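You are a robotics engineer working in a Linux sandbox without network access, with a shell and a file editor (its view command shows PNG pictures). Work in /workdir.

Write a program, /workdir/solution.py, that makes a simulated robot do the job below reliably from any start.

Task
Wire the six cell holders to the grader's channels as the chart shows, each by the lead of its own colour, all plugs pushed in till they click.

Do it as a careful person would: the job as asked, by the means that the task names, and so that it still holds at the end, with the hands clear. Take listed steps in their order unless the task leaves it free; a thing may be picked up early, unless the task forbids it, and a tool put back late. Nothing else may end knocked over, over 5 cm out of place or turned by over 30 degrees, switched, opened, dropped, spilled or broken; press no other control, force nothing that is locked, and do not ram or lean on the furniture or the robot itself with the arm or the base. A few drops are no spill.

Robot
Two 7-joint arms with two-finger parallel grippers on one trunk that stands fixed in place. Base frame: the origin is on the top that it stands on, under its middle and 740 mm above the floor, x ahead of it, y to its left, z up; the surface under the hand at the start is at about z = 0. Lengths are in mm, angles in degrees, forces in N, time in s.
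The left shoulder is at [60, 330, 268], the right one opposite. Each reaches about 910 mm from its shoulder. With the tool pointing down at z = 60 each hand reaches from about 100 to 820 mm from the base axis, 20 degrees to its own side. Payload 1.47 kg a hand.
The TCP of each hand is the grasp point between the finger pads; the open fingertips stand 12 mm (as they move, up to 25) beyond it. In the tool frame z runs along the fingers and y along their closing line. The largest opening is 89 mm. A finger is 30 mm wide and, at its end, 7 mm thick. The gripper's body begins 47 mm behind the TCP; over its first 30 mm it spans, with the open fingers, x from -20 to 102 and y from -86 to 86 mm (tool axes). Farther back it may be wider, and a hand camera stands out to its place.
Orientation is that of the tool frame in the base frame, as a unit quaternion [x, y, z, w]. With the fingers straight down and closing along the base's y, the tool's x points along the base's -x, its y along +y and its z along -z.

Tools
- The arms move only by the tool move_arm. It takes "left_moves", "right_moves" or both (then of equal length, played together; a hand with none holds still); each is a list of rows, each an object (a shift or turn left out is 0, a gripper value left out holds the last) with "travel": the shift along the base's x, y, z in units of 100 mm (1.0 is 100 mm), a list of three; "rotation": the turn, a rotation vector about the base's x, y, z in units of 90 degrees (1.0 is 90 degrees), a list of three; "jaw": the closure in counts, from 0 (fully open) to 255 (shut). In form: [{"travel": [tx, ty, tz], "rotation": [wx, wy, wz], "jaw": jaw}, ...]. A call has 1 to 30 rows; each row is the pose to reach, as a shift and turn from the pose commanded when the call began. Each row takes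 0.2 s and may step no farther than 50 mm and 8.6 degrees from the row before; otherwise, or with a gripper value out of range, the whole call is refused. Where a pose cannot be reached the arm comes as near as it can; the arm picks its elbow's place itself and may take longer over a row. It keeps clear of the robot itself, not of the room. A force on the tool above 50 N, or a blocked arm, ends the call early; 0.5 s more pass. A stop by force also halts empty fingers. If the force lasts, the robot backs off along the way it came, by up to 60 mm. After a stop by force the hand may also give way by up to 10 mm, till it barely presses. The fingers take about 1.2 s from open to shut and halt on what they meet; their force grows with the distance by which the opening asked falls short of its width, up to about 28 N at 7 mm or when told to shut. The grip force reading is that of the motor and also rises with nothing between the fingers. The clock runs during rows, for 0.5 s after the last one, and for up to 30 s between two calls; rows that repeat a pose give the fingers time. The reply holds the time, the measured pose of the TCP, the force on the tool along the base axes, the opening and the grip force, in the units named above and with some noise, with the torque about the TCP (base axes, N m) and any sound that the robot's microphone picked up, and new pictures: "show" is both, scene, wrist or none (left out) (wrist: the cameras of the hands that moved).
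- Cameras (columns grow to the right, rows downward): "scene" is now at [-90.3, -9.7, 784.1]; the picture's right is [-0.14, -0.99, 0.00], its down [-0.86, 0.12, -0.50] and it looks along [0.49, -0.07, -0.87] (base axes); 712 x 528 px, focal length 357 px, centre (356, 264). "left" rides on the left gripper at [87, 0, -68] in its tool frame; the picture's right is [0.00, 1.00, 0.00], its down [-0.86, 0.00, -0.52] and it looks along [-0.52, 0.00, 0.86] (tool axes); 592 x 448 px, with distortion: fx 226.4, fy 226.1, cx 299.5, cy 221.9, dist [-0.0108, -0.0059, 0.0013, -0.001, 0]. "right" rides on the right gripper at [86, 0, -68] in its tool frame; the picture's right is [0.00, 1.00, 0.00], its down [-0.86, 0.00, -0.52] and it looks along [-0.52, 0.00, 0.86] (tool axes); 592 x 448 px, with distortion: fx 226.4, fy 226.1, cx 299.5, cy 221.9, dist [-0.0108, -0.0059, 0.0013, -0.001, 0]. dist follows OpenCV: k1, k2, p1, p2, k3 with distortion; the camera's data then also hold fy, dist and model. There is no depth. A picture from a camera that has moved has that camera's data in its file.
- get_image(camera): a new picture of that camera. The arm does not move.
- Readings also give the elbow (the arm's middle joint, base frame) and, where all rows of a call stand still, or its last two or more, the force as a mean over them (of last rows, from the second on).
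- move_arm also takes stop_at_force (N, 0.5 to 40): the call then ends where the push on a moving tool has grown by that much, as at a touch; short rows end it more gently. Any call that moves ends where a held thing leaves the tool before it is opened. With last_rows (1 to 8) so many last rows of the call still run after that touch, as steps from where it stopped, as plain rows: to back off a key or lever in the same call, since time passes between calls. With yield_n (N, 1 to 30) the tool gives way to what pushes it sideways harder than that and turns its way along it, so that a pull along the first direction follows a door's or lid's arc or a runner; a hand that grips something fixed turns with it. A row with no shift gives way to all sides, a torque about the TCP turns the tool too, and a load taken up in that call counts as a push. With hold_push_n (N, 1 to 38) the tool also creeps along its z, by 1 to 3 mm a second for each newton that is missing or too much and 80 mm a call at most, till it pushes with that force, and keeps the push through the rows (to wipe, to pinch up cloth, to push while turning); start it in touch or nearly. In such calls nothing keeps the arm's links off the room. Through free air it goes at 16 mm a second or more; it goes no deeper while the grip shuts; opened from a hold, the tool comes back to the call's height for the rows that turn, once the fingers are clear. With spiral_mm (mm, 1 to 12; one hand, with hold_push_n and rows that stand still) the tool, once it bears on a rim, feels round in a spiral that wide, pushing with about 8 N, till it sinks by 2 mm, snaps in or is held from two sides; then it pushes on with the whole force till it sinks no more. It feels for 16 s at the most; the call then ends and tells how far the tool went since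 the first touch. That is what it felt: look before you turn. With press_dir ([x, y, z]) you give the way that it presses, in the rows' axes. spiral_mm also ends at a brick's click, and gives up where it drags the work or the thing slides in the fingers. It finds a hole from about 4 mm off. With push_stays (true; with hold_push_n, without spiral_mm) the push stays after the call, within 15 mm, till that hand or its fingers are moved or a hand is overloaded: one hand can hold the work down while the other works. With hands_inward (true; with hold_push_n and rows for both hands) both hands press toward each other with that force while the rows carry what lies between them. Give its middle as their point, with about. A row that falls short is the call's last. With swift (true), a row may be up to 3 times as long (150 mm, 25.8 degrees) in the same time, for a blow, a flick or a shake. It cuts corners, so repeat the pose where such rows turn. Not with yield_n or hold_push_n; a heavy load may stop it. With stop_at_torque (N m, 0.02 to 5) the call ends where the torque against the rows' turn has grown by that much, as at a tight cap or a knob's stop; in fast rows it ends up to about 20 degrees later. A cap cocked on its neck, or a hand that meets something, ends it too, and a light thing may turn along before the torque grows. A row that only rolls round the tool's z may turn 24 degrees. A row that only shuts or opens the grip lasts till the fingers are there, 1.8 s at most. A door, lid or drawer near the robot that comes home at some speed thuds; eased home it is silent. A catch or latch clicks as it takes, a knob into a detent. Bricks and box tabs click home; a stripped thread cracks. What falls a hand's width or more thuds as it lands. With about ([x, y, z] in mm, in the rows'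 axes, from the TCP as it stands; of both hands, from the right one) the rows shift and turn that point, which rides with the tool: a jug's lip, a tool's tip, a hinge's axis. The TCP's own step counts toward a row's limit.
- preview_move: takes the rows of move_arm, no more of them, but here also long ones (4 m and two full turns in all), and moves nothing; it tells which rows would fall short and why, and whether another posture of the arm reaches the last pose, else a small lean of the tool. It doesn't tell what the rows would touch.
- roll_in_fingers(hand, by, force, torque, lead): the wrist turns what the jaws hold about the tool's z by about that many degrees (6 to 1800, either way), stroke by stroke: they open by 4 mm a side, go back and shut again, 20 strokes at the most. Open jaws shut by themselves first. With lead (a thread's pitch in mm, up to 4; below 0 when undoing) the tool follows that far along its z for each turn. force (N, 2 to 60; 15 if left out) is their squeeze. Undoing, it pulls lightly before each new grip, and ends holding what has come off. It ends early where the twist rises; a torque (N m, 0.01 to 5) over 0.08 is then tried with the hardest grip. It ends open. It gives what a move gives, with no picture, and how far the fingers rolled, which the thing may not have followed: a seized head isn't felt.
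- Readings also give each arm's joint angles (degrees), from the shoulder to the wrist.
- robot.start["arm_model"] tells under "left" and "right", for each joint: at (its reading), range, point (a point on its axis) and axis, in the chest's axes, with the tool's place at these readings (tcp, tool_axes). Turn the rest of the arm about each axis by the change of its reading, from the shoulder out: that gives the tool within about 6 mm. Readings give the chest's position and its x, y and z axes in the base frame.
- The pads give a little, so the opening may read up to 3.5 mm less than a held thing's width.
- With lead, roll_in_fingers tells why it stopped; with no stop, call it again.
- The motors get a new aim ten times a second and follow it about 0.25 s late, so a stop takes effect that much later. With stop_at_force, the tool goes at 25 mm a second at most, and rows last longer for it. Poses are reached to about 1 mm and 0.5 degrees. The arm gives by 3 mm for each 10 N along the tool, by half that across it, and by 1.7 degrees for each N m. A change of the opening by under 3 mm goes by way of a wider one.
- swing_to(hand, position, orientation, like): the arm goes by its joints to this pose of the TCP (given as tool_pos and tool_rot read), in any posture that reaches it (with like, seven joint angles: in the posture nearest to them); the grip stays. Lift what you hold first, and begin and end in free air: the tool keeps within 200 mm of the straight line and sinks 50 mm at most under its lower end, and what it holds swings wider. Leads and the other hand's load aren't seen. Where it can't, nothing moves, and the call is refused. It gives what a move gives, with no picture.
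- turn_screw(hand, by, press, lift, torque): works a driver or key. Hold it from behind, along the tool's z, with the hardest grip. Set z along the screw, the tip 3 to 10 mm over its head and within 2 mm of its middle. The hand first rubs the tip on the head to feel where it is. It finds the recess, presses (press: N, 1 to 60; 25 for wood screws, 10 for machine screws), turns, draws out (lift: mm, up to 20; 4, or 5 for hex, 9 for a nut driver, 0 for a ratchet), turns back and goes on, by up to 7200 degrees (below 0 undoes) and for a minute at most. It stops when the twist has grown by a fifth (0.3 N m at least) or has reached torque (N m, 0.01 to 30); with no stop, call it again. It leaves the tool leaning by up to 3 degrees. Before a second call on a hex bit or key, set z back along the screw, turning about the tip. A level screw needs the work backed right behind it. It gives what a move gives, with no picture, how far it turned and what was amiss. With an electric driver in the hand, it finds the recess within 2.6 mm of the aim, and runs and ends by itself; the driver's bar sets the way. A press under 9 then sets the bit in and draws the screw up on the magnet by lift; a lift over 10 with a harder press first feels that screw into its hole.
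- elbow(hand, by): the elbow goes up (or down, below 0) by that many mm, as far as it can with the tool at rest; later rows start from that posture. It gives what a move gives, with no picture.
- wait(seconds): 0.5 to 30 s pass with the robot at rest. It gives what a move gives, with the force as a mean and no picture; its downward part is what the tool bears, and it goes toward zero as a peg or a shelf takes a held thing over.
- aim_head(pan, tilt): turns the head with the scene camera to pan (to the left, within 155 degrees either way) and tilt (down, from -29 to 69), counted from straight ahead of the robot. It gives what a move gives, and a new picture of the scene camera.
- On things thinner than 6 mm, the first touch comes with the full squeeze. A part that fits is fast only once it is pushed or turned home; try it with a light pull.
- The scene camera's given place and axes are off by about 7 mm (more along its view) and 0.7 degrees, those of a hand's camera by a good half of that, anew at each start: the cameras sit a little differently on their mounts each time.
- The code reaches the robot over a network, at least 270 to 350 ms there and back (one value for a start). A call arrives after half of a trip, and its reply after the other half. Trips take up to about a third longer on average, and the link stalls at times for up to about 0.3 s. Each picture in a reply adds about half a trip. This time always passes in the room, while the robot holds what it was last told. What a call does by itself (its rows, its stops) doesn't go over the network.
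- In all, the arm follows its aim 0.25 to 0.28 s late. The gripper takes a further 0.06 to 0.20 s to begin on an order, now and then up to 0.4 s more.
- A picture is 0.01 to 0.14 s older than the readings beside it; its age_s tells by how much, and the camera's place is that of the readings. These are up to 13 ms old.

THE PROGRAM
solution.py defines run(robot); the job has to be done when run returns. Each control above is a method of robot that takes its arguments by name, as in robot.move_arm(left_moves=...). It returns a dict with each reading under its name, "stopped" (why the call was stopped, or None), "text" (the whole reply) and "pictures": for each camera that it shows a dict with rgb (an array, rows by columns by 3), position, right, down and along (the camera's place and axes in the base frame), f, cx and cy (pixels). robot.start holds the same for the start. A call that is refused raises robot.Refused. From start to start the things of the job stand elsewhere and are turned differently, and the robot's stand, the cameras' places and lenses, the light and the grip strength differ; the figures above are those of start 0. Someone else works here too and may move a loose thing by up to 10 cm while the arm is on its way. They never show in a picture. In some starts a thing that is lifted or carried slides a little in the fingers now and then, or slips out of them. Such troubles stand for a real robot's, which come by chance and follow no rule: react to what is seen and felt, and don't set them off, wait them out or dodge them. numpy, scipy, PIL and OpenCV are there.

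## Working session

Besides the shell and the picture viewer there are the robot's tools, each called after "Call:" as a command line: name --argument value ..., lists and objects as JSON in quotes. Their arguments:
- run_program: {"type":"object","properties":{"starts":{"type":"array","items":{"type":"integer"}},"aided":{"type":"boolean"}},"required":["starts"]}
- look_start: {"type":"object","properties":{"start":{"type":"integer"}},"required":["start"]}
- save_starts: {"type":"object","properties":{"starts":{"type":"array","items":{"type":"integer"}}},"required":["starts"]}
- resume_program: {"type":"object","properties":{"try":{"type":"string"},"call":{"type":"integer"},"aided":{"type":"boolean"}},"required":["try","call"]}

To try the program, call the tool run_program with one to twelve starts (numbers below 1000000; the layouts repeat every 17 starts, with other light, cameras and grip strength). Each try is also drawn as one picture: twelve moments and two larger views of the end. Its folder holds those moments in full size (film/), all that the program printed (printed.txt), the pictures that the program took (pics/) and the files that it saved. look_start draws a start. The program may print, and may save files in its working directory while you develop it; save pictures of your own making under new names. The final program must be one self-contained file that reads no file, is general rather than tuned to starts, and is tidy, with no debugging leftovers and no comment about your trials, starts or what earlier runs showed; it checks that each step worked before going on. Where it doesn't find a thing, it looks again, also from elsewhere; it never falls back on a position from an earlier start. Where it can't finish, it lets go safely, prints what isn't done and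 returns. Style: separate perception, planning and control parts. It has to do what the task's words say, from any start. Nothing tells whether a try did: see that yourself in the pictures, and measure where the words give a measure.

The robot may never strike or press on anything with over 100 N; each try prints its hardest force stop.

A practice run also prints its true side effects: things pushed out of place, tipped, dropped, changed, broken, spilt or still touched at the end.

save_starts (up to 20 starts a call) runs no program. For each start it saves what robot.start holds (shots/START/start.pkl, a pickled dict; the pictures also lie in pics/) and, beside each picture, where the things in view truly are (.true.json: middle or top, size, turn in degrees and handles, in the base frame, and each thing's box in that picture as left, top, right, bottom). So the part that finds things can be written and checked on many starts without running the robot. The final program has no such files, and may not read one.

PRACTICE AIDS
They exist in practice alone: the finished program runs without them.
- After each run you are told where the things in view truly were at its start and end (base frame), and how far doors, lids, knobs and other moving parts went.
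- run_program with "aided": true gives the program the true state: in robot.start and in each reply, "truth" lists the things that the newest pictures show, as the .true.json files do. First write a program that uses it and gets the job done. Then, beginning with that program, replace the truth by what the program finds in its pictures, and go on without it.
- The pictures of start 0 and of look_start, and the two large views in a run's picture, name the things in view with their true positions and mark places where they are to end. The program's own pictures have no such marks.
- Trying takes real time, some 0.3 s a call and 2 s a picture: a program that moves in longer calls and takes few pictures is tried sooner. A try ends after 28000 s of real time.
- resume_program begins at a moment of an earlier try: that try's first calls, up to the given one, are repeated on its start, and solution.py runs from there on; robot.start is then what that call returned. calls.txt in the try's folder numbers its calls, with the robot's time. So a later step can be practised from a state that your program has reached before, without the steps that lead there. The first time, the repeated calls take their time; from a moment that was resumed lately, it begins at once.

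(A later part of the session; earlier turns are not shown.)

```bash
cd /workdir; cat src/d_planning.py
```

```text
# ======================================================================================
# Planning
# ======================================================================================

SIDES = {"left": 1, "right": -1}
CAMERA_IN_TOOL = np.array([87.0, 0.0, -68.0])
WRIST_IN_TOOL = np.array([0.0, 0.0, -240.0])
REACH = 700.0  # of the wrist from the shoulder
NEAREST = 185.0  # of the TCP to the axis of its arm's foot
NEAREST_TO_OTHER = 148.0
NEAREST_CAMERA = 120.0
WRIST_TURN = (16.0, 318.0)  # of the hand from the line of its arm, outward
CRUISE_HEIGHT = 130.0
CARRY_HEIGHT = 100.0
HOVER = 50.0
ROLLS = (7, -7, 12, -12, 16, -16, 19, -19, 22, -22, 25, -25)
WIDE_OPENING, NARROW_OPENING, CABLE_OPENING = 28.0, 20.0, 16.0
LOW_TIPS, HIGH_TIPS = 1.8, 4.4  # above the bench; the high ones clear a cable that lies on it
CLOSE_VIEWS = (((15, 0, 190), -8), ((-65, 55, 190), 0), ((-65, -55, 190), 0))  # camera, pitch
CLOSE_SHIFTS = ((0, 0), (0, 45), (0, -45), (-45, 0), (-30, 90), (-30, -90), (-90, 0))
SWEEPS_FROM_PIN = tuple(range(5, 61, 5))
SWEEPS_FROM_TAIL = tuple(range(-10, -46, -5))
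GRIP_BEHIND_MIDDLE = 6.5
STAGING_DISTANCE = 100.0
DEEPEST_HOLD = 27.0  # of the plug's axis beyond the TCP


def tool_pose(position, yaw=0.0, pitch=0.0, roll=0.0):
    """With all angles 0 the fingers point down and the camera looks ahead."""
    lean = Rotation.from_euler("ZYX", [yaw, -pitch, roll], degrees=True).as_matrix()
    return Frame(np.asarray(position, float), lean @ FINGERS_DOWN)


def viewpoint(camera, yaw=0.0, pitch=0.0):
    """The tool pose that puts the hand's camera at a place."""
    axes = tool_pose(camera, yaw, pitch).axes
    return Frame(np.asarray(camera, float) - axes @ CAMERA_IN_TOOL, axes)


def moved(pose, shift):
    return Frame(pose.origin + shift, pose.axes)


def backed(pose, distance):
    """Drawn back along the fingers."""
    return moved(pose, -distance * pose.axes[:, 2])


def at_height(pose, height):
    return Frame(np.r_[pose.origin[:2], height], pose.axes)


def parking_pose(side):
    return tool_pose([290, 470 * SIDES[side], 320], 60 * SIDES[side])


def ready_pose(side):
    return tool_pose([290, 150 * SIDES[side], 280], 20 * SIDES[side])


def calibration_poses(rail, side):
    """Views of the sockets from several sides; the first allows for a roughly known rail."""
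    sign = SIDES[side]
    views = (((-190, 0, 165), 0, 10), ((-135, 40, 110), 0, 0), ((-180, 65, 85), 5, 28),
             ((-110, -75, 150), 55, 0), ((-120, 40, 165), 25, -14), ((-130, 170, 110), 30, 5))
    return [viewpoint(rail.frame.to_base(np.multiply(camera, [1, sign, 1])),
                      rail.frame.heading + sign * yaw, pitch) for camera, yaw, pitch in views]


def overview_pose(rail, side, y, height=330):
    y = SIDES[side] * np.clip(SIDES[side] * y, -150, 240)
    return viewpoint([max(rail.frame.origin[0] - 205, 195), y, height], pitch=-7)


def inspection_pose(rail, indices):
    """The camera straight above the boots of these sockets' plugs."""
    camera = rail.frame.to_base([-30, SOCKET_Y[indices].mean(), 145])
    return viewpoint(camera, rail.frame.heading + 180, -12)


def pose_for(plug_frame, hold):
    """The tool pose that brings a plug, held so in the tool frame, to a frame."""
    axes = plug_frame.axes @ hold.axes.T
    return Frame(plug_frame.origin - axes @ hold.origin, axes)


def square_axes(backward):
    """The axes of a plug that lies square in the fingers, in the tool frame."""
    return FINGERS_DOWN @ turn("z", 180 * backward)


def squared(hold):
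    return Frame(hold.origin, square_axes(hold.axes[0, 0] > 0))


@cache
def loop_shapes(first, second):
    """Outlines that the slack of a lead between two sockets may take, in the rail's frame."""
    angles = np.linspace(0, np.pi, 25)
    share = angles / (2 * np.pi) + (1 - np.cos(angles)) / 4
    across = SOCKET_Y[first] + share * (SOCKET_Y[second] - SOCKET_Y[first])
    return [np.float32([[60, across[0]],
                        *zip(-45 - depth * np.sin(angles), across + skew * np.sin(angles) ** 2),
                        [60, across[-1]]])
            for depth, skew in product((55, 85, 130, 185), (-35, 0, 35))]


@cache
def hand_points(opening):
    return np.concatenate([edge_points(part, 7) for part in hand_parts(opening) + [CAMERA_HOUSING]])


@dataclass(frozen=True)
class Arm:
    """Where an arm can hold its hand."""

    side: str
    shoulder: Frame

    def azimuth(self, pose):
        return heading_of(pose.origin - self.shoulder.origin)

    def radius(self, pose):
        return np.linalg.norm((pose.origin - self.shoulder.origin)[:2])

    def angles(self, pose):
        """Yaw, pitch and roll; the yaw is counted the way that this arm's wrist can turn."""
        yaw, tilt, roll = Rotation.from_matrix(pose.axes @ FINGERS_DOWN).as_euler("ZYX", degrees=True)
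        middle = self.azimuth(pose) + 150.0 * SIDES[self.side]
        return np.array([middle + wrapped(yaw - middle), -tilt, roll])

    def stretch(self, pose):
        return np.linalg.norm(pose.to_base(WRIST_IN_TOOL) - self.shoulder.origin)

    def wrist_turn(self, pose):
        return SIDES[self.side] * (self.angles(pose)[0] - self.azimuth(pose))

    def reaches(self, pose, spare=0.0):
        return (self.radius(pose) > NEAREST + spare and self.stretch(pose) < REACH - spare
                and WRIST_TURN[0] < self.wrist_turn(pose) < WRIST_TURN[1])

    def reaching(self, point, yaw):
        """A pose at a point, as near to upright with this yaw as the arm allows; or None."""
        sign, azimuth = SIDES[self.side], heading_of(point - self.shoulder.origin)
        wrist_turn = np.clip(sign * (yaw - azimuth), WRIST_TURN[0] + 20, WRIST_TURN[1] - 20)
        upright = tool_pose(point, azimuth + sign * wrist_turn)
        for tilt in range(0, 46, 5):
            lean = Rotation.from_rotvec(tilt * direction(azimuth - 90), degrees=True)
            pose = Frame(upright.origin, lean.as_matrix() @ upright.axes)
            if self.stretch(pose) < REACH - 40:
                return pose if self.radius(pose) > NEAREST else None
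        return None

    def posture(self, pose):
        """Rough joint angles that hold a pose with the elbow up and a little outward."""
        inward = -SIDES[self.side] * self.azimuth(pose)
        return [inward + 25.0, -30.0, -25.0, 130.0, -10.0, 80.0, self.wrist_turn(pose) - 180.0]


@dataclass
class Grasp:
    """The fingers come down so far off the pose, and slide to it; that sweeps cables away."""

    arm: Arm
    pose: Frame
    hold: Frame
    opening: float
    cost: float
    sweep: np.ndarray = field(default_factory=lambda: np.zeros(3))
    hindrance: float = 0.0

    @property
    def entry(self):
        return moved(self.pose, self.sweep)

    def among(self, cables):
        """The grasp with the length of cable that the fingers would meet on their way down.

        What comes between the pads counts most; under the tips a cable is only pushed down.
        """
        x, y, z = self.entry.to_local(cables).T
        reached = ramp(fingertip_depth(self.opening) - z + CABLE_RADIUS, 0.3, 2.5) * (np.abs(x) < 16)
        weights = np.interp(np.abs(y) - self.opening / 2, (0, 2, 7.5, 9), (1, 0.25, 0.25, 0))
        length = cable_length(reached * weights)
        return replace(self, hindrance=length, cost=self.cost + 12 * length)


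@dataclass
class Pick:
    """Take a plug to a socket; unless direct, only to where it can be gripped for that."""

    target: Plug
    grasp: Grasp
    socket: int
    direct: bool
    cost: float


@dataclass
class Draw:
    """Take a lead by its cable, draw its end out from where it lies and lay it in the open."""

    target: Spot
    grasp: Grasp
    cost: float


@dataclass
class Sockets:
    """The sockets of one lead."""

    open: list
    filled: list

    @property
    def both(self):
        return tuple(sorted(self.open + self.filled))


@dataclass
class Obstacles:
    """The frames of plugs, and points of cables."""

    seated: list
    loose: list
    cables: np.ndarray = field(default_factory=NO_CABLES.copy)


class Planner:
    """Chooses grasps and places that the arms can reach without touching anything else."""

    def __init__(self, rail, arms):
        self.rail, self.arms = rail, arms

    def clearance(self, pose, opening, plugs):
        """The least distance from the hand to the fixed things and to plugs at these frames."""
        points = pose.to_base(hand_points(round(opening)))
        boxes = [(self.rail.frame, *box) for box in RAIL_BOXES]
        boxes += [(arm.shoulder, *ARM_FOOT) for arm in self.arms]
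        boxes += [(level_frame([0, 0, 0], 0), *HEAD_POST)]
        boxes += [(frame, (BOOT_END, -6.5, -6.5), (PIN_TIP - 4, 6.5, 6.5)) for frame in plugs
                  if np.linalg.norm(frame.origin - pose.origin) < 110]
        return min(np.linalg.norm(np.maximum(np.maximum(low - local, local - high), 0), axis=1).min()
                   for frame, low, high in boxes for local in [frame.to_local(points)])

    def within_reach(self, arm, pose):
        camera = Frame(pose.to_base(CAMERA_IN_TOOL), pose.axes)
        return arm.reaches(pose) and all(
            other.radius(pose) > NEAREST_TO_OTHER and other.radius(camera) > NEAREST_CAMERA
            for other in self.arms)

    def has_room(self, grasp, obstacles):
        poses = [backed(grasp.entry, distance) for distance in (0, 15, 30)]
        poses += [grasp.pose] * bool(grasp.sweep.any())
        return self.within_reach(grasp.arm, grasp.entry) and all(
            self.clearance(pose, grasp.opening, obstacles.seated + obstacles.loose) > 1.5
            for pose in poses)

    def close_looks(self, arm, point, yaw):
        """Poses that show a place of the bench from three sides, with about this yaw."""
        hidden_from = max(-self.rail.frame.to_local(point)[0] - 30, 0)
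        for shift, twist in product(CLOSE_SHIFTS, sorted(range(-180, 180, 20), key=abs)):
            around = level_frame(np.r_[point[:2], self.rail.bench_z], yaw + twist)
            poses = [viewpoint(around.to_base(np.add(camera, [*shift, 0])), around.heading, pitch)
                     for camera, pitch in CLOSE_VIEWS]
            if all(self.rail.frame.to_local(pose.to_base(CAMERA_IN_TOOL))[0] < hidden_from
                   and self.within_reach(arm, pose) and self.clearance(pose, FULL_OPENING, []) > 12
                   for pose in poses):
                return poses
        return None

    # ---- the order of the leads ----

    def harm(self, sockets, plug, its_sockets):
        """The extra steps that a loose plug is likely to need once a lead hangs between these
        sockets: that may come to lie on it, or around it and hold it back on a long way."""
        place = self.rail.frame.to_local(plug.frame.origin)
        depths = np.array([cv2.pointPolygonTest(loop, place[:2].tolist(), True)
                           for loop in loop_shapes(*sockets)])
        apart = abs(SOCKET_Y[list(sockets)].mean() - SOCKET_Y[list(its_sockets)].mean())
        covered = ramp(np.abs(depths), 35, 15) * (0.7 + ramp(-place[0], 110, 60))
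        return np.mean(covered + ramp(depths, -25, 0) * apart / 330)

    def ranks(self, plugs, sockets):
        """For each lead, the extra steps that it would cost in all to do it first.

        sockets holds the pair of each lead that is still to be done.
        """
        harms = {(first, later): sum(self.harm(sockets[first], plug, sockets[later])
                                     for plug in plugs if plug.colour == later)
                 for first, later in permutations(sockets, 2)}
        totals = {order: sum(harms[pair] for pair in combinations(order, 2))
                  for order in permutations(sockets)}
        return {colour: min(total for order, total in totals.items() if order[0] == colour)
                - min(totals.values()) for colour in sockets}

    def overhangs(self, socket, plug):
        """How much a plug in this socket and its tail would hang over a loose one (0 to 1)."""
        x, y, _ = self.rail.socket(socket).to_local(plug.frame.origin)
        return ramp(abs(y), 55, 25) * ramp(-x, 150, 80)

    # ---- plugs ----

    def grasp_at(self, arm, frame, backward, roll, opening, tip_gap):
        """The fingers astride the plug's body, their tips so far above its lower face."""
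        rolled = frame.axes @ turn("x", roll)
        raised = BODY_HALF[2] * (np.cos(np.radians(roll)) + abs(np.sin(np.radians(roll))) - 1)
        frame = Frame(frame.origin + 0.8 * raised * UP, rolled)
        height = fingertip_depth(opening) + tip_gap - BODY_HALF[2]
        pose = Frame(frame.to_base([-GRIP_BEHIND_MIDDLE, 0, height]), rolled @ square_axes(backward).T)
        lowest = pose.to_base(hand_points(round(opening)))[:, 2].min()
        pose = backed(pose, max(self.rail.bench_z + tip_gap - lowest, 0) / rolled[2, 2])
        cost = 3 * abs(roll) + 0.15 * roll ** 2 + 5 * backward + 8 * (opening < WIDE_OPENING) + 3 * tip_gap
        return Grasp(arm, pose, pose.holding(frame), opening, cost)

    def plug_grasp(self, arm, frame, backward, obstacles, sweeps):
        """The best grasp that has room, or None. sweeps are the offsets to try, toward the pin."""
        openings = (WIDE_OPENING, NARROW_OPENING)
        low, high = ([self.grasp_at(arm, frame, backward, 0, opening, tip_gap) for opening in openings]
                     for tip_gap in (LOW_TIPS, HIGH_TIPS))
        if not self.within_reach(arm, low[0].pose):
            return None
        rolled = [self.grasp_at(arm, frame, backward, roll, NARROW_OPENING, LOW_TIPS * (abs(roll) < 10))
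                  for roll in ROLLS]
        x, y, z = frame.to_local(obstacles.cables).T
        on_top = cable_length((np.abs(x) < PIN_TIP) & (np.abs(y) < 5) & (z > 1))
        plain = [replace(grasp, cost=grasp.cost + 9 * on_top) for grasp in low + high + rolled]
        swept = [replace(grasp, sweep=offset * direction(frame.heading),
                         cost=grasp.cost + 25 + 25 * (offset > 0) + 0.3 * abs(offset))
                 for grasp, offset in product(high, sweeps)]
        grasps = sorted((grasp.among(obstacles.cables) for grasp in plain + swept),
                        key=lambda grasp: grasp.cost)
        return next((grasp for grasp in grasps
                     if grasp.hold.origin[2] < DEEPEST_HOLD and self.has_room(grasp, obstacles)), None)

    def sweep_end(self, grasp, obstacles):
        """How far on the fingers can slide past a swept grasp, to leave the cables well away."""
        way, end = -grasp.sweep / np.linalg.norm(grasp.sweep), grasp.pose
        for distance in range(10, 51, 10):
            pose = moved(grasp.pose, distance * way)
            if not self.has_room(replace(grasp, pose=pose, sweep=np.zeros(3)), obstacles):
                break
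            end = pose
        return end

    def awkwardness(self, arm, pose):
        """A cost for being stretched out or near the foot of either arm."""
        apart = min(arm.radius(pose) for arm in self.arms)
        return 0.3 * max(arm.stretch(pose) - 600, 0) + 0.6 * max(NEAREST + 60 - apart, 0)

    def picks(self, plug, sockets, obstacles, arms=None, sweeps=()):
        """The ways to bring a plug to one of these sockets; both arms reach the channels."""
        for arm, backward in product(arms or self.arms, (False, True)):
            grasp = self.plug_grasp(arm, plug.frame, backward, obstacles, sweeps)
            for socket in sockets if grasp else ():
                pose = pose_for(self.rail.seated_plug(socket), grasp.hold)
                swing = abs(arm.angles(pose)[0] - arm.angles(grasp.pose)[0])
                direct = arm.reaches(pose)
                cost = (grasp.cost + 0.15 * swing + 100 * (not direct) + 60 * (socket in HOLDERS)
                        + self.awkwardness(arm, pose) + self.awkwardness(arm, grasp.pose))
                if swing < 200 or len(sockets) > 1:
                    yield Pick(plug, grasp, socket, direct, cost)

    def goes_straight(self, frame, sockets, obstacles):
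        """Whether a plug at this frame could be gripped well for one of these sockets."""
        return any(pick.direct and pick.grasp.opening == WIDE_OPENING
                   for pick in self.picks(Plug("", frame), sockets, obstacles))

    def staging_frame(self, socket):
        return moved(self.rail.socket(socket), -STAGING_DISTANCE * self.rail.frame.axes[:, 0])

    def staging_pose(self, socket, hold):
        return at_height(pose_for(self.staging_frame(socket), squared(hold)), CARRY_HEIGHT)

    def insertion_pose(self, socket, hold, obstacles):
        """The tool's pose with the plug home, or None if the plug sits too badly for that.

        A slightly tipped plug straightens itself in the socket; only the rest is made up for.
        """
        level = squared(hold).axes
        tip = Rotation.from_matrix(level.T @ hold.axes).as_rotvec(degrees=True)[1]
        axes = level @ turn("y", tip - np.clip(tip, -6, 4))
        straightened = Frame(hold.to_base([PIN_TIP, 0, 0]) - PIN_TIP * axes[:, 0], axes)
        pose = pose_for(self.rail.seated_plug(socket), straightened)
        fits = abs(tip) < 25 and hold.origin[2] < DEEPEST_HOLD
        return pose if fits and self.clearance(pose, 13, obstacles.seated) > 0.5 else None

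    def pressing_grasp(self, socket):
        """A grasp of the plug that sits in a socket."""
        grasps = []
        for arm, backward in product(self.arms, (False, True)):
            axes = square_axes(backward)
            hold = Frame(axes @ [GRIP_BEHIND_MIDDLE + 1, 0, -20], axes)
            pose = pose_for(self.rail.seated_plug(socket), hold)
            cost = arm.stretch(pose) + 10 * backward + 1000 * (not arm.reaches(pose))
            grasps.append(Grasp(arm, pose, hold, WIDE_OPENING, cost))
        return min(grasps, key=lambda grasp: grasp.cost)

    # ---- cables ----

    def cable_grasp(self, arm, spot, backward):
        """The fingers astride a cable; the hold tells where its plug lies once it is laid out."""
        tips = max(spot.frame.origin[2] - 6, self.rail.bench_z + 0.2)
        pose = Frame(np.r_[spot.frame.origin[:2], tips + fingertip_depth(CABLE_OPENING)],
                     spot.frame.axes @ square_axes(backward).T)
        axes = square_axes(backward)
        hold = Frame(axes @ [0.9 * spot.along, 0, BODY_HALF[2] - fingertip_depth(CABLE_OPENING)], axes)
        return Grasp(arm, pose, hold, CABLE_OPENING, 5 * backward + self.awkwardness(arm, pose))

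    def draw(self, pieces, along, obstacles, arms=None):
        """The best way to take a cable about so far from its plug, or None.

        pieces holds spots, each with the points of the other cables about it.
        """
        draws = [Draw(spot, grasp, grasp.cost + 500 * spot.clutter + 0.6 * abs(spot.along - along))
                 for (spot, cables), arm, backward in product(pieces, arms or self.arms, (False, True))
                 for grasp in [self.cable_grasp(arm, spot, backward).among(cables)]]
        return next((draw for draw in sorted(draws, key=lambda draw: draw.cost)
                     if self.has_room(draw.grasp, obstacles)), None)

    def leashed(self, pose, sockets, along):
        """A pose, brought as near to a lead's seated end as a grip so far from the loose one needs."""
        for index in sockets.filled:
            span = pose.origin - self.rail.socket(index).origin
            leash = 0.85 * (CABLE_LENGTH - along)
            level = np.sqrt(max(leash ** 2 - span[2] ** 2, 50.0 ** 2))
            pose = moved(pose, -span * [1, 1, 0] * max(1 - level / np.linalg.norm(span[:2]), 0))
        return pose

    def drawing_way(self, draw, goal, sockets):
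        """Up till the plug hangs free, across, and down on an arc that keeps its cable taut."""
        along, hold = draw.target.along, draw.grasp.hold
        ahead = goal.to_base(hold.origin * [1, 1, 0]) - goal.origin
        height = goal.origin[2] + along + 50
        arc = [moved(goal, ahead * (1 - np.sin(angle)) + (0.85 * along * np.cos(angle) + 10) * UP)
               for angle in np.radians([0, 30, 60, 90])]
        way = [at_height(draw.grasp.pose, CARRY_HEIGHT), at_height(draw.grasp.pose, height),
               at_height(arc[0], height), *arc]
        return [self.leashed(pose, sockets, along) for pose in way]

    def resting_pose(self, arm, hold, near, sockets, obstacles, crowding):
        """The tool pose that lays a held plug on a free place of the bench, not far from where
        it is now, from where it can go straight to one of its sockets; None if there is none."""
        frames = [self.rail.frame.carrying(level_frame([-distance, y, BODY_HALF[2] - SOCKET_HEIGHT], heading))
                  for distance, y, heading in product(range(90, 311, 20), range(-420, 421, 20),
                                                      range(0, 360, 45))]
        along = abs(hold.origin[0])
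        landings = np.array([frame.origin + along * UP for frame in frames])
        hands = np.array([pose_for(frame, hold).origin for frame in frames])
        costs = np.linalg.norm((hands - near.origin)[:, :2], axis=1) + 6000 * crowding(frames)
        costs += 0.4 * np.linalg.norm(landings - self.rail.socket(sockets.open[0]).origin, axis=1)
        for index, places in product(sockets.filled, (landings, hands)):
            span = np.linalg.norm(places - self.rail.socket(index).origin, axis=1)
            costs += 6 * np.maximum(span - 0.8 * (CABLE_LENGTH - along), 0)
        for index in np.argsort(costs)[:500]:
            pose = pose_for(frames[index], hold)
            if (arm.reaches(pose, spare=20) and self.awkwardness(arm, pose) < 25
                    and abs(arm.angles(pose)[0] - arm.angles(near)[0]) < 150
                    and self.clearance(pose, WIDE_OPENING, obstacles.seated + obstacles.loose) > 8
                    and self.goes_straight(frames[index], sockets.open, obstacles)):
                return pose
        return None
```

```bash
cd /workdir; cat src/f_job.py
```

```text
# ======================================================================================
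# The job
# ======================================================================================

PLUG_WIDTHS = (11.0, 15.8)
CABLE_WIDTHS = (1.0, 6.0)
STEP_COST = 260.0  # of one more step, in the planner's costs
DRAW_LENGTHS = (80, 130, 200, 250)
PUSH_FORCE = 20.0
WIDEST_GAP = 2.5
HEAD_AIMS = ((-5, 55), (-18, 48), (8, 48), (-5, 66))
MOST_ROUNDS = 60


class Job:
    def __init__(self, robot):
        self.rig = Rig(robot)
        self.hands = {side: Hand(self.rig, side) for side in SIDES}
        self.hand = None
        self.rail = self.planner = self.overview = None
        self.wanted = {}  # the lead's colour for each socket
        self.seated = set()
        self.doubted = set()  # seated, but perhaps pulled off their catch since
        self.plugs = []
        self.failed = []  # plugs and pieces of cable that could not be taken, and by which sides
        self.vain_searches = 0
        self.draws = dict.fromkeys(COLOURS, 0)  # since a plug of that lead last went in
        self.hold = None  # the frame of the held plug in the tool frame

    # ---- getting to know the bench ----

    def survey(self):
        for hand in self.hands.values():
            hand.travel(parking_pose(hand.side), opening=FULL_OPENING)
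            hand.straighten()
        rail, chart = self.read_bench()
        self.wanted = {**rail.holder_colours, **dict(zip(CHANNELS, chart))}
        self.rail = self.locate_sockets(rail)
        self.planner = Planner(self.rail, [hand.arm for hand in self.hands.values()])

    def read_bench(self):
        for pan, tilt in HEAD_AIMS:
            view = View(self.rig.call("aim_head", pan=pan, tilt=tilt)["pictures"]["scene"])
            rail = find_rail(view)
            chart = rail and read_chart(view, rail)
            log("scene", rail and (rail.frame.origin, rail.frame.heading, list(rail.holder_colours.values())), chart)
            if chart:
                return rail, chart
        raise GiveUp("the holders or the chart could not be made out")

    def locate_sockets(self, rail):
        shots = []
        for side in SIDES:
            hand = self.use(side)
            for number in range(len(calibration_poses(rail, side))):
                picture = hand.picture_from(calibration_poses(rail, side)[number], height=0)
                shots.append((side, picture, hand.solids()))
                if len(shots) == 1:
                    rail = snap_rail(View(picture), rail) or rail
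        rail, mounts, agreeing = calibrate(shots, rail)
        log("calibrated", rail.frame.origin, rail.frame.heading, mounts, agreeing, np.abs(rail.offsets).max())
        if min(agreeing.values()) < 10:
            raise GiveUp("the sockets could not be made out")
        for side, mount in mounts.items():
            self.hands[side].mount = mount
        return rail

    def use(self, side):
        """The hand of this side, once the other one is out of its way."""
        if self.hand and self.hand.side != side:
            self.hand.travel(parking_pose(self.hand.side), height=160)
            self.hand.straighten()
        self.hand = self.hands[side]
        return self.hand

    def bench_view(self, picture):
        """A view with the robot, the rail and the seated plugs masked."""
        solids = self.hand.solids() + self.rail.solids()
        solids += [arm.shoulder.to_base(corners(*ARM_FOOT)) for arm in self.planner.arms]
        solids += [self.rail.seated_plug(index).to_base(PLUG_ROOM) for index in self.seated]
        return View(picture, self.hand.mount, solids)

    def sockets(self, colour):
        own = {index for index, wanted in self.wanted.items() if wanted == colour}
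        return Sockets(open=sorted(own - self.seated), filled=sorted(own & self.seated))

    def obstacles(self, but=None):
        """The seated plugs and the loose ones, except the one that lies where this plug does."""
        loose = [plug.frame for plug in self.plugs if not (but and but.is_same(plug, 11))]
        return Obstacles([self.rail.seated_plug(index) for index in self.seated], loose)

    def look_closely(self, task):
        """Views of a task's place from three sides."""
        hand = self.hand
        poses = self.planner.close_looks(hand.arm, task.target.frame.origin,
                                         hand.arm.angles(task.grasp.pose)[0])
        if poses is None:
            raise OutOfReach("there is no room to look")
        return [self.bench_view(hand.picture_from(pose, height=120, opening=FULL_OPENING))
                for pose in poses]

    # ---- choosing what to do next ----

    def wire(self):
        for _ in range(MOST_ROUNDS):
            task = None
            try:
                if self.rig.heard("pop"):
                    self.doubted |= self.seated
                    self.inspect()
                if self.seated == set(self.wanted) and self.all_fast():
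                    return
                task = self.next_task()
                log("task", type(task).__name__, task.target.colour, task.target.frame.origin, task.target.frame.heading, task.grasp.arm.side, task.grasp.arm.angles(task.grasp.pose), getattr(task, "socket", None) if isinstance(task, Pick) else task.target.along, getattr(task, "direct", None), "cost", task.cost)
                self.use(task.grasp.arm.side)
                if isinstance(task, Pick):
                    self.plug_in(task)
                else:
                    self.draw_out(task)
            except Setback as reason:
                log("SETBACK", reason)
                if task:
                    sides = [task.grasp.arm.side] if isinstance(reason, OutOfReach) else list(SIDES)
                    self.failed.append((task.target, sides))
                self.let_go()
        raise GiveUp("too many attempts were needed")

    def next_task(self):
        middle = np.mean([plug.frame.origin[1] for plug in self.plugs] or [self.rail.frame.origin[1]])
        for side, y in ((self.hand.side, middle), ("left", 240), ("right", -240), ("right", 50)):
            task = self.best_task(side, y, 330)
            if isinstance(task, Draw) and all(plug.colour != task.target.colour for plug in self.plugs):
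                end = task.target.frame.to_base([task.target.along, 0, 0])
                task = self.best_task(task.grasp.arm.side, end[1], 270) or task
            if task:
                return task
        self.vain_searches += 1
        if self.vain_searches > 3:
            raise GiveUp("no lead that can be taken is to be seen")
        self.inspect()
        raise Setback("a plug is missing")

    def best_task(self, side, y, height):
        """Look over the bench from there; returns the best thing to do, or None."""
        hand = self.use(side)
        picture = hand.picture_from(overview_pose(self.rail, side, y, height), opening=FULL_OPENING)
        self.overview = self.bench_view(picture)
        hand.straighten()
        colours = [colour for colour in COLOURS if self.sockets(colour).open]
        self.plugs = find_plugs(self.overview, self.rail, colours)
        log("plugs", [(p.colour, *p.frame.origin[:2].round().tolist(), round(p.frame.heading), round(p.body, 1)) for p in self.plugs])
        ranks = self.planner.ranks(self.plugs, {colour: self.sockets(colour).both for colour in colours})
        log("ranks", {k: round(float(v), 1) for k, v in ranks.items()})
        tasks = [replace(task, cost=task.cost + STEP_COST * ranks[colour] - self.priority(colour))
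                 for colour in colours for task in (*self.picks_of(colour), *self.draws_of(colour))]
        return min(tasks, key=lambda task: task.cost, default=None)

    def priority(self, colour):
        """A lead that has been begun comes first."""
        return STEP_COST * (5 * bool(self.sockets(colour).filled) + bool(self.draws[colour]))

    def plugs_of(self, colour):
        return [plug for plug in self.plugs if plug.colour == colour]

    def picks_of(self, colour):
        plugs = self.plugs_of(colour)
        for plug in plugs:
            for pick in self.planner.picks(plug, self.sockets(colour).open, self.obstacles(but=plug)):
                twin = sum(self.planner.overhangs(pick.socket, other) for other in plugs if other is not plug)
                risk = 0.4 * (1 - plug.body) + 0.6 * twin + 1.2 * self.failures(plug, pick.grasp.arm.side)
                yield replace(pick, cost=pick.cost + STEP_COST * risk)

    def draws_of(self, colour):
        view, draws = self.overview, self.draws[colour]
        for trace, arm in product(self.traces(colour), self.planner.arms):
            pieces = [(replace(spot, clutter=spot.clutter + self.failures(spot, arm.side)), NO_CABLES)
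                      for spot in cable_spots(view, colour, trace)]
            draw = self.planner.draw(pieces, DRAW_LENGTHS[draws % len(DRAW_LENGTHS)], self.obstacles(), [arm])
            if draw:
                yield replace(draw, cost=0.6 * draw.cost + STEP_COST * (1 + 0.3 * draws))

    def traces(self, colour):
        """A lead's cable from each loose end on, as far as it can be followed."""
        view, bench_z, filled = self.overview, self.rail.bench_z, self.sockets(colour).filled
        if self.plugs_of(colour):
            return [trace_cable(view, colour, plug.frame, bench_z, 280) for plug in self.plugs_of(colour)]
        if filled:
            whole = trace_cable(view, colour, self.rail.seated_plug(filled[0]), bench_z, CABLE_LENGTH)
            if len(whole) > 50:
                return [whole[:30:-1]]
        return trace_anywhere(view, self.rail, colour) if self.vain_searches else []

    def failures(self, target, side):
        """How often an arm has failed to take this plug or piece of cable at this place."""
        return sum(type(other) is type(target) and other.is_same(target, 25) and side in sides
                   for other, sides in self.failed)

    # ---- plugging in ----

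    def plug_in(self, task):
        planned = task.target
        task, obstacles = self.aim(task, SWEEPS_FROM_TAIL + SWEEPS_FROM_PIN)
        if task.grasp.sweep.any() and task.grasp.hindrance < 12:
            self.come_down(task.grasp.entry, task.grasp.opening)
            self.slide(self.planner.sweep_end(task.grasp, obstacles))
            task, _ = self.aim(task, SWEEPS_FROM_PIN)
        patience = 8 * self.failures(planned, self.hand.side) + 4 * self.draws[planned.colour]
        if task.grasp.hindrance > 8 + patience:
            raise Setback("cables lie about the plug")
        self.grip_plug(task.grasp)
        start = self.hand.pose
        try:
            for spiral in (4, 7) if task.direct else ():
                if self.insert(task.socket, spiral):
                    self.seated.add(task.socket)
                    self.draws[task.target.colour] = 0
                    return
        except Snag:
            self.lay_down(start)
            raise
        except Setback:
            if self.hold is None:
                raise
        self.lay_aside(task.target)

    def aim(self, task, sweeps):
        """Take a close look at the plug; returns the task and the obstacles as that look has them."""
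        hand, planned, bench_z = self.hand, task.target, self.rail.bench_z
        views = self.look_closely(task)
        plug = fit_plug(views, planned.colour, planned.frame.origin, bench_z, 22)
        log("close look", plug.frame.origin, plug.frame.heading, "dip", plug.frame.dip, plug.body, plug.boot)
        if not plug.clear:
            raise Setback("the plug is no longer there")
        cables = find_cables(views, level_frame(plug.frame.origin, plug.frame.heading), bench_z)
        self.plugs = [other for other in self.plugs if not planned.is_same(other, 11)] + [plug]
        obstacles = replace(self.obstacles(but=plug), cables=about_plug(cables, plug))
        task = min(self.planner.picks(plug, [task.socket], obstacles, [hand.arm], sweeps), default=None,
                   key=lambda pick: pick.cost + hand.miss(pick.grasp.pose) / 30)
        if task is None:
            raise OutOfReach("the plug has no room")
        log("grasp", hand.arm.angles(task.grasp.pose), "opening", task.grasp.opening, "z", task.grasp.pose.origin[2], "sweep", task.grasp.sweep @ plug.frame.axes[:, 0], "hindrance", task.grasp.hindrance, "direct", task.direct)
        return task, obstacles

    def come_down(self, pose, opening):
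        """Lower the open fingers to a pose, the last bit gently."""
        hand, above = self.hand, backed(pose, 16)
        hand.travel(backed(pose, HOVER), height=120, opening=opening)
        hand.move(above, stride=20, stop_at_force=2 * SAFE_PULL)
        if not hand.settle(above, 1.0):
            raise OutOfReach("the grasp is out of reach")
        hand.move(backed(pose, 4), backed(pose, 3), backed(pose, 2), backed(pose, 1), pose,
                  stride=4.5, stop_at_force=6)
        log("down", pose.to_local(hand.pose.origin), hand.reading("force"))
        if hand.pose.to_local(pose.origin)[2] > 3.2:
            raise Setback("something is under the fingers")

    def slide(self, pose):
        """Slide the lowered fingers to a pose; tells whether they got there."""
        for _ in range(2):
            if self.hand.miss(pose) > 4:
                self.hand.move(pose, stride=6, stop_at_force=SAFE_PULL)
        log("slid", pose.to_local(self.hand.pose.origin), self.hand.reading("force"))
        return self.hand.miss(pose) < 4

    def grip_plug(self, grasp):
        hand = self.hand
        self.come_down(grasp.entry, grasp.opening)
        if grasp.sweep.any() and not self.slide(grasp.pose):
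            raise Setback("the cables do not give way")
        hold = hand.pose.holding(grasp.pose.carrying(grasp.hold))
        hand.set_fingers(0)
        log("gripped", hand.opening, hand.pose.origin - grasp.pose.origin, hold.origin)
        if not PLUG_WIDTHS[0] < hand.opening < PLUG_WIDTHS[1]:
            raise Setback("the fingers did not close on the plug alone")
        self.hold = Frame(hold.origin * [1, 0, 1], grasp.hold.axes)
        hand.move(moved(hand.pose, 5 * UP), stride=3)

    def carry_over(self, goal):
        for pose in self.hand.way_to(goal, CARRY_HEIGHT):
            arrived = self.hand.carry(pose)
            if self.hand.opening < PLUG_WIDTHS[0]:
                self.hold = None
                raise Setback("the plug slipped out")
            if not arrived:
                raise Snag("the lead is caught")

    def check_hold(self, socket):
        """See how the plug sits in the fingers before its socket."""
        hand, level = self.hand, squared(self.hold)
        self.carry_over(self.planner.staging_pose(socket, level))
        seen = find_held_plug(View(hand.picture(), hand.mount), hand.pose.carrying(level))
        log("held", hand.opening, seen, level.origin)
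        if seen is None:
            raise Setback("the plug cannot be made out between the fingers")
        rise, tip = seen
        self.hold = level.carrying(Frame(rise * UP, turn("y", tip)))

    def insert(self, socket, spiral):
        """Push the plug home and let go of it; tells whether it clicked."""
        hand, inward = self.hand, self.rail.frame.axes[:, 0]
        self.check_hold(socket)
        home = self.planner.insertion_pose(socket, self.hold, self.obstacles())
        if home is None:
            log("sits badly")
            raise Setback("the plug sits badly in the fingers")
        before = moved(home, -15 * inward)
        self.carry_over(before)
        hand.settle(before, 0.7)
        self.rig.heard("snap")
        hand.push(inward, PUSH_FORCE, spiral)
        log("pushed", hand.pose.origin - home.origin, self.rig.sounds, hand.opening)
        if self.rig.heard("snap") and (home.origin - hand.pose.origin) @ inward < 8:
            hand.set_fingers(WIDE_OPENING)
            self.hold = None
            return True
        hand.move(moved(hand.pose, -20 * inward), stride=5)
        return False

    # ---- laying things down ----

    def resting_pose(self, colour, hold, near, obstacles, tail):
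        return self.planner.resting_pose(self.hand.arm, hold, near, self.sockets(colour), obstacles,
                                         lambda frames: crowding(self.overview, frames, tail, but=colour))

    def lay_aside(self, plug):
        """Lay the held plug in the open, so that it can be gripped anew."""
        pose = self.resting_pose(plug.colour, squared(self.hold), self.hand.pose,
                                 self.obstacles(but=plug), 60)
        if pose is None:
            raise Setback("there is no place for the plug")
        log("lay aside", pose.origin)
        self.carry_over(moved(pose, 14 * UP))
        self.let_go()

    def lay_down(self, pose):
        """Take what is held back to where it was gripped."""
        above = moved(pose, 14 * UP)
        height = min(self.hand.pose.origin[2], CARRY_HEIGHT)
        self.hand.move(*self.hand.way_to(above, height), stride=25, stop_at_force=SAFE_PULL)
        self.let_go()

    def let_go(self):
        """Lower what the fingers hold till it nearly touches the bench, and open them."""
        hand = self.hand
        if self.hold is not None:
            depth = max(self.hold.origin[2] + BODY_HALF[2], fingertip_depth(14) + 2)
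            hand.move(at_height(hand.pose, self.rail.bench_z + depth + 1), stride=6, stop_at_force=4)
            self.hold = None
        if hand.opening < NARROW_OPENING - 2:
            hand.set_fingers(NARROW_OPENING + 3)

    def draw_out(self, task):
        hand, colour = self.hand, task.target.colour
        self.draws[colour] += 1
        cables = find_cables(self.look_closely(task), task.target.frame, self.rail.bench_z)
        task = self.planner.draw(list(cable_pieces(cables, task.target)), task.target.along,
                                 self.obstacles(), [hand.arm])
        log("cable", task and (task.target.frame.origin, task.target.frame.heading, task.target.along, task.grasp.hindrance))
        if task is None or task.grasp.hindrance > 3 * self.draws[colour] + 2:
            raise Setback("the cable does not lie free there")
        others = replace(self.obstacles(), loose=[plug.frame for plug in self.plugs if plug.colour != colour])
        goal = self.resting_pose(colour, task.grasp.hold, task.grasp.pose, others, task.target.along + 20)
        if goal is None:
            raise OutOfReach("there is no room to draw the lead out")
        self.come_down(task.grasp.pose, task.grasp.opening)
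        hand.set_fingers(0)
        log("cable gripped", hand.opening, hand.pose.origin - task.grasp.pose.origin, hand.reading("force"), "goal", goal.origin, goal.to_base(task.grasp.hold.origin))
        if not CABLE_WIDTHS[0] < hand.opening < CABLE_WIDTHS[1]:
            raise Setback("the fingers did not close on the cable alone")
        self.hold = task.grasp.hold
        hand.move(moved(hand.pose, 5 * UP), stride=3)
        for pose in self.planner.drawing_way(task, goal, self.sockets(colour)):
            if not hand.carry(pose):
                raise Setback("the lead is caught")
        self.let_go()

    # ---- checking ----

    def inspect(self):
        """Look at all sockets from above, and press each plug that does not look home."""
        unsure = {}
        for side, group in zip(("left", "left", "right"), np.reshape(range(len(SOCKET_Y)), (3, -1))):
            hand = self.use(side)
            picture = hand.picture_from(inspection_pose(self.rail, group), opening=FULL_OPENING)
            for index in map(int, group):
                gap = socket_gap(View(picture, hand.mount), self.rail, index, self.wanted[index])
                if (gap is None or gap > WIDEST_GAP) if index in self.seated else gap is not None:
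                    unsure[index] = gap or 0.0
        for index, gap in unsure.items():
            self.press(index, gap)

    def press(self, socket, gap=0.0):
        """Feel whether a socket has its plug, and push that home."""
        inward = self.rail.frame.axes[:, 0]
        grasp = self.planner.pressing_grasp(socket)
        hand, pose = self.use(grasp.arm.side), moved(grasp.pose, -gap * inward)
        self.come_down(pose, grasp.opening)
        hand.set_fingers(0)
        gripped = hand.opening > PLUG_WIDTHS[0]
        if gripped:
            hand.push(inward, PUSH_FORCE, 1)
        log("pressed", socket, gap, hand.opening, hand.pose.origin - grasp.pose.origin, self.rig.sounds)
        hand.set_fingers(WIDE_OPENING)
        self.doubted.discard(socket)
        (self.seated.add if gripped else self.seated.discard)(socket)

    def all_fast(self):
        for socket in sorted(self.doubted & self.seated):
            self.press(socket)
        self.inspect()
        return self.seated == set(self.wanted) and "pop" not in "".join(self.rig.sounds)

    def finish(self):
        if self.hand:
            self.let_go()
            self.hand.travel(parking_pose(self.hand.side), height=160)

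    def left_to_do(self):
        names = [f"the {colour} plug of "
                 + (f"channel {CHANNELS.index(index) + 1}" if index in CHANNELS else "its holder")
                 for index, colour in sorted(self.wanted.items())
                 if index not in self.seated - self.doubted]
        return ", ".join(names) or ("the last check" if self.wanted else "all of the wiring")


def run(robot):
    job = Job(robot)
    try:
        job.survey()
        job.wire()
        print("All six leads are plugged in as the chart shows.")
    except (GiveUp, Setback, robot.Refused) as reason:
        print(f"Not done: {job.left_to_do()} ({reason}).")
    try:
        job.finish()
    except (Setback, robot.Refused) as reason:
        print(f"The arm is not parked ({reason}).")
    log("END", sorted(job.seated), "failed", len(job.failed))
```

```bash
cd /workdir; cat src/b_perception.py
```

```text
# ======================================================================================
# Perception
# ======================================================================================


def ramp(values, low, high):
    return np.clip((values - low) / (high - low), 0.0, 1.0)


def plane_grid(origin, across, down, size, step):
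    """Rows by columns of points on a plane."""
    columns, rows = np.meshgrid(np.arange(0, size[0] + step / 2, step),
                                np.arange(0, size[1] + step / 2, step))
    return origin + columns[..., None] * np.asarray(across) + rows[..., None] * np.asarray(down)


class View:
    """A picture with its camera, and what each pixel's colour tells."""

    def __init__(self, picture, mount=None, solids=()):
        """mount corrects the camera's place (mm) and turn (degrees); solids hide the bench."""
        self.picture = picture
        self.rgb = picture["rgb"]
        self.solids = solids
        given = np.array([picture["right"], picture["down"], picture["along"]], float).T
        self.frame = Frame(np.array(picture["position"], float),
                           Rotation.from_matrix(given).as_matrix())
        if mount is not None:
            twist = Rotation.from_rotvec(mount[3:], degrees=True).as_matrix()
            self.frame = self.frame.carrying(Frame(mount[:3], twist))
        self.focal = np.array([picture["f"], picture.get("fy", picture["f"])])
        self.centre = np.array([picture["cx"], picture["cy"]])
        self.distortion = np.array(picture.get("dist", np.zeros(5)), float)

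    def project(self, points):
        """Pixels of points; those far outside the field of view land well off the picture."""
        local = self.frame.to_local(points)
        flat = local[..., :2] / np.maximum(local[..., 2:], 1.0)
        x, y = flat[..., 0], flat[..., 1]
        squared = np.minimum(x * x + y * y, 3.0)
        k1, k2, p1, p2, k3 = self.distortion
        gain = 1 + squared * (k1 + squared * (k2 + squared * k3))
        xc, yc = np.clip(x, -2, 2), np.clip(y, -2, 2)
        bent = np.stack([x * gain + 2 * p1 * xc * yc + p2 * (squared + 2 * xc * xc),
                         y * gain + p1 * (squared + 2 * yc * yc) + 2 * p2 * xc * yc], -1)
        return bent * self.focal + self.centre

    def pixels_per_mm(self, point):
        return self.focal[0] / max(self.frame.to_local(point)[2], 1.0)

    def sample(self, image, points):
        """The image's values at the points, 0 off the picture."""
        points = np.asarray(points, float)
        pixels = np.clip(self.project(points).reshape(-1, 2), -9, 9999).astype(np.float32)
        count, width = len(pixels), 1024
        pixels = np.pad(pixels, ((0, -count % width), (0, 0))).reshape(-1, width, 2)
        values = cv2.remap(image, pixels, None, cv2.INTER_LINEAR)
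        return values.reshape((-1,) + image.shape[2:])[:count].reshape(
            points.shape[:-1] + image.shape[2:])

    @cached_property
    def open(self):
        """1 where no known solid stands in the way."""
        mask = np.ones(self.rgb.shape[:2], np.uint8)
        for solid in self.solids:
            local = self.frame.to_local(edge_points(solid))
            local = local[local[:, 2] > 5]
            if len(local) > 2:
                unbent = local[:, :2] / local[:, 2:] * self.focal + self.centre
                cv2.fillConvexPoly(mask, cv2.convexHull(unbent.round().astype(np.int32)), 0)
        pixels = np.dstack(np.indices(mask.shape)[::-1])
        rays = np.dstack([(pixels - self.centre) / self.focal, np.ones(mask.shape)])
        unbent = 2 * pixels - self.project(self.frame.to_base(100 * rays))
        mask = cv2.remap(mask, np.float32(unbent), None, cv2.INTER_NEAREST, borderMode=cv2.BORDER_REPLICATE)
        return cv2.erode(mask, np.ones((3, 3))).astype(np.float32)

    @cached_property
    def brightness(self):
        return self.rgb.max(2).astype(np.float32)

    @cached_property
    def relative(self):
        """The picture as a multiple of the bench top's colour."""
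        bench = plane_grid([440, 380, 0], [0, -1, 0], [-1, 0, 0], (800, 320), 5)
        rgb = self.rgb.astype(np.float32)
        seen = self.sample(rgb, bench)[self.sample(self.open, bench) > 0.99]
        if len(seen) < 100:
            seen = rgb[self.open > 0]
        return rgb / np.maximum(np.median(seen, 0), 1).astype(np.float32)

    @cached_property
    def colours(self):
        """For each lead colour, how much of each pixel it fills (0 to 1)."""
        relative = self.relative
        level = relative.mean(2)
        tints = np.array([TINTS[name] for name in COLOURS[:-1]], np.float32)
        hues = tints - tints.mean(1, keepdims=True)
        lengths = np.linalg.norm(hues, axis=1)
        along = (relative - level[..., None]) @ (hues / lengths[:, None]).T
        nearest = along.argmax(2)
        maps = {}
        for i, name in enumerate(COLOURS[:-1]):
            amount = along[..., i] / lengths[i]
            purity = amount * (tints[i].mean() + 0.1) / (level + 0.1)
            maps[name] = np.minimum(ramp(purity, 0.32, 0.72), ramp(amount, 0.12, 0.40)) * (nearest == i)
        whiteness = relative / np.float32(TINTS["white"])
        grey = ramp(whiteness.min(2) / (whiteness.max(2) + 0.01), 0.83, 0.91)
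        fringes = cv2.dilate(np.maximum(maps["blue"], maps["purple"]), np.ones((5, 5)))
        shaded = grey * ramp(whiteness.min(2), 0.40, 0.50) * (1 - ramp(fringes, 0.1, 0.4))
        maps["white"] = np.maximum(ramp(whiteness.min(2), 0.55, 0.80), shaded)
        return {name: image.astype(np.float32) for name, image in maps.items()}

    @cached_property
    def any_colour(self):
        return np.max(list(self.colours.values()), 0)

    @cached_property
    def dark(self):
        """How much of each pixel is black plastic."""
        return (ramp(self.relative.max(2), 0.78, 0.45) * (1 - self.any_colour)).astype(np.float32)


def fine_peak(score, peak):
    """A peak's column and row to a fraction of a step."""
    padded = np.pad(score, 1, mode="reflect")
    row, column = peak[0] + 1, peak[1] + 1
    return np.array(peak[::-1]) + [
        (a - c) / min(2 * (a - 2 * b + c), -1e-9)
        for a, b, c in (padded[row, column - 1:column + 2], padded[row - 1:row + 2, column])]


def edge_points(solid, steps=5):
    """Points on the lines between all corners of a convex solid."""
    first, second = np.triu_indices(len(solid), 1)
    shares = np.linspace(0, 1, steps)[:, None, None]
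    return (solid[first] * (1 - shares) + solid[second] * shares).reshape(-1, 3)


# ---- the rail and the chart ----------------------------------------------------------


def find_rail(view):
    """The rail by the coloured patches that its holders' lids and fronts make, or None."""
    step, patch, patch_middle = 4.0, (15, 35), 33.0
    shifts = np.round(-SOCKET_Y[list(HOLDERS)] / step).astype(int)
    best = (0.0,)
    for heading in np.arange(-40, 41, 2.0):
        around = level_frame([500, 0, SOCKET_HEIGHT + 21], heading)
        grid = around.to_base(plane_grid([300, 700, 0], [0, -1, 0], [-1, 0, 0], (1400, 600), step))
        lids = np.array([cv2.blur(view.sample(view.colours[name], grid), patch)
                         for name in COLOURS])
        slots = np.array([np.roll(lids, -shift, 2) for shift in shifts])
        score = (slots.max(0) + 0.05).prod(0) * (slots.max(1) + 0.05).prod(0)
        row, column = np.unravel_index(score.argmax(), score.shape)
        if score[row, column] > best[0]:
            best = (score[row, column], heading, grid[row, column], slots[:, :, row, column])
    if len(best) == 1:
        return None
    _, heading, middle, fills = best
    slots, names = linear_sum_assignment(-fills)
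    if np.sort(fills[slots, names])[0] < 0.3:
        return None
    origin = np.r_[(middle - patch_middle * direction(heading))[:2], SOCKET_HEIGHT]
    return Rail(level_frame(origin, heading),
                {HOLDERS[slot]: COLOURS[name] for slot, name in zip(slots, names)})


def read_chart(view, rail):
    """The colours of the chart's rows from the top down, or None."""
    step, swatch = 2.0, (21, 9)
    down = -turn("y", CHART_LEAN) @ UP
    top = CHART_FOOT - 300 * down + [0, 200, 0]
    grid = rail.frame.to_base(plane_grid(top, [0, -1, 0], down, (400, 330), step))
    places = {}
    for name in COLOURS[:-1]:
        fill = cv2.blur(view.sample(view.colours[name], grid), swatch)
        fill = cv2.GaussianBlur(fill, (0, 0), 2)
        if fill.max() < 0.6:
            return None
        places[name] = np.array(np.unravel_index(fill.argmax(), fill.shape), float)
    order = sorted(places, key=lambda name: places[name][0])
    spots = np.array([places[name] for name in order])
    gaps = np.diff(spots[:, 0])
    rows = np.r_[0, np.cumsum(np.round(gaps / np.median(gaps)))].astype(int)
    slope, start = np.polyfit(rows, spots, 1)
    if len(set(rows)) < 5 or rows[-1] > 5 or np.abs(spots - start - np.outer(rows, slope)).max() > 4:
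        return None
    if rows[-1] == 5:
        white_row = min(set(range(6)) - set(rows))
    else:
        grey = view.sample(view.brightness, grid)
        white_row = max((-1, 5), key=lambda row: empty_box_match(grey, start + row * slope))
    return [name for _, name in sorted(zip(np.r_[rows, white_row], order + ["white"]))]


def empty_box_match(grey, middle):
    """How well an outlined, blank swatch shows near a place of the flattened chart."""
    box = np.ones((19, 35), np.float32)
    cv2.rectangle(box, (3, 2), (31, 16), 0, 1)
    patch = cv2.getRectSubPix(grey, (43, 25), (float(middle[1]), float(middle[0])))
    return cv2.matchTemplate(patch, cv2.GaussianBlur(box, (0, 0), 1), cv2.TM_CCOEFF_NORMED).max()


# ---- sockets, and the hand cameras' true places ---------------------------------------


def snap_rail(view, rail):
    """Shift and turn a roughly known rail onto the dark discs of the grader's sockets."""
    discs = np.c_[np.zeros(6), SOCKET_Y[list(CHANNELS)], np.zeros(6)][:, None]
    inside, outside = discs + ring(0, 7.0, 8), discs + ring(0, 13.0, 8)
    shifts = np.array(list(product(np.arange(-30, 31, 2.0), np.arange(-26, 27, 2.0), [0.0])))
    best = (0.0, None)
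    for twist in np.arange(-4, 4.1, 1.0):
        frame = level_frame(rail.frame.origin, rail.frame.heading + twist)
        dark, light = (view.sample(view.brightness, frame.to_base(part + shifts[:, None, None]))
                       for part in (inside, outside))
        score = (light.min(2) / (dark.max(2) + light.min(2) + 1) - 0.5).clip(0).mean(1)
        if score.max() > best[0]:
            best = (score.max(), Frame(frame.to_base(shifts[score.argmax()]), frame.axes))
    return Rail(best[1], rail.holder_colours) if best[0] > 0.08 else None


def sight_socket(view, rail, index, reach):
    """The pixel of a socket's middle, looked for within reach of where it should be, or None."""
    step = 0.25
    radius = 10.0 if index in CHANNELS else 3.3
    half = round((radius + 3) / step)
    span = half + round(reach / step)
    socket = rail.socket(index)
    grid = socket.to_base(plane_grid([0, span * step, span * step], [0, -1, 0], [0, 0, -1],
                                     (2 * span * step,) * 2, step))
    rim = socket.to_base(ring(0, radius + 4))
    if view.sample(view.open, rim).min() < 0.99 or view.pixels_per_mm(socket.origin) * radius < 2.2:
        return None
    axis = np.arange(-half, half + 1) * step
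    disc = ramp(np.hypot(*np.meshgrid(axis, axis)), radius - step, radius + step)
    disc = cv2.GaussianBlur(disc.astype(np.float32), (0, 0), 0.5 / step)
    score = cv2.matchTemplate(view.sample(view.brightness, grid), disc, cv2.TM_CCOEFF_NORMED)
    row, column = np.unravel_index(score.argmax(), score.shape)
    if score.max() < 0.85 or min(row, column) == 0 or max(row, column) == len(score) - 1:
        return None
    offset = (fine_peak(score, (row, column)) + half - span) * step
    return view.project(socket.to_base([0, -offset[0], -offset[1]]))


def calibrate(shots, rail):
    """Fit the rail and the hand cameras' mounts to the sockets that the shots show.

    shots holds (side, picture, solids). Returns the rail, the mounts by side and the number of
    sightings by side that agree with the fit.
    """
    sides = sorted({side for side, _, _ in shots})
    count = len(SOCKET_Y)
    rough = rail.frame

    def unpack(values):
        frame = level_frame(rough.origin + values[:3], rough.heading + values[3])
        offsets = values[4:4 + 3 * count].reshape(count, 3)
        return (Rail(frame, rail.holder_colours, offsets),
                dict(zip(sides, values[4 + 3 * count:].reshape(-1, 6))))

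    spread = np.r_[50, 50, 20, 10, np.full(3 * count, 0.5), [6, 6, 6, 1, 1, 1] * len(sides)]
    values = np.zeros(len(spread))
    for reach in (11.0, 5.0, 2.5):
        fitted, mounts = unpack(values)
        sightings = []
        for side, picture, solids in shots:
            view = View(picture, mounts[side], solids)
            seen = {i: sight_socket(view, fitted, i, reach)
                    for i in (CHANNELS if reach > 5 else range(count))}
            seen = {i: pixel for i, pixel in seen.items() if pixel is not None}
            if seen:
                sightings.append((side, picture, list(seen), np.array(list(seen.values()))))
        if not sightings:
            return rail, mounts, dict.fromkeys(sides, 0)

        def misses(trial):
            fitted, mounts = unpack(trial)
            places = np.array([fitted.socket(i).origin for i in range(count)])
            return [View(picture, mounts[side]).project(places[seen]) - pixels
                    for side, picture, seen, pixels in sightings]

        values = least_squares(
            lambda trial: np.r_[np.concatenate(misses(trial)).ravel() / 0.25, trial / spread],
            values, loss="soft_l1", x_scale=spread, max_nfev=40).x
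    agreeing = dict.fromkeys(sides, 0)
    for (side, *_), miss in zip(sightings, misses(values)):
        agreeing[side] += int((np.linalg.norm(miss, axis=1) < 0.8).sum())
    return *unpack(values), agreeing
```

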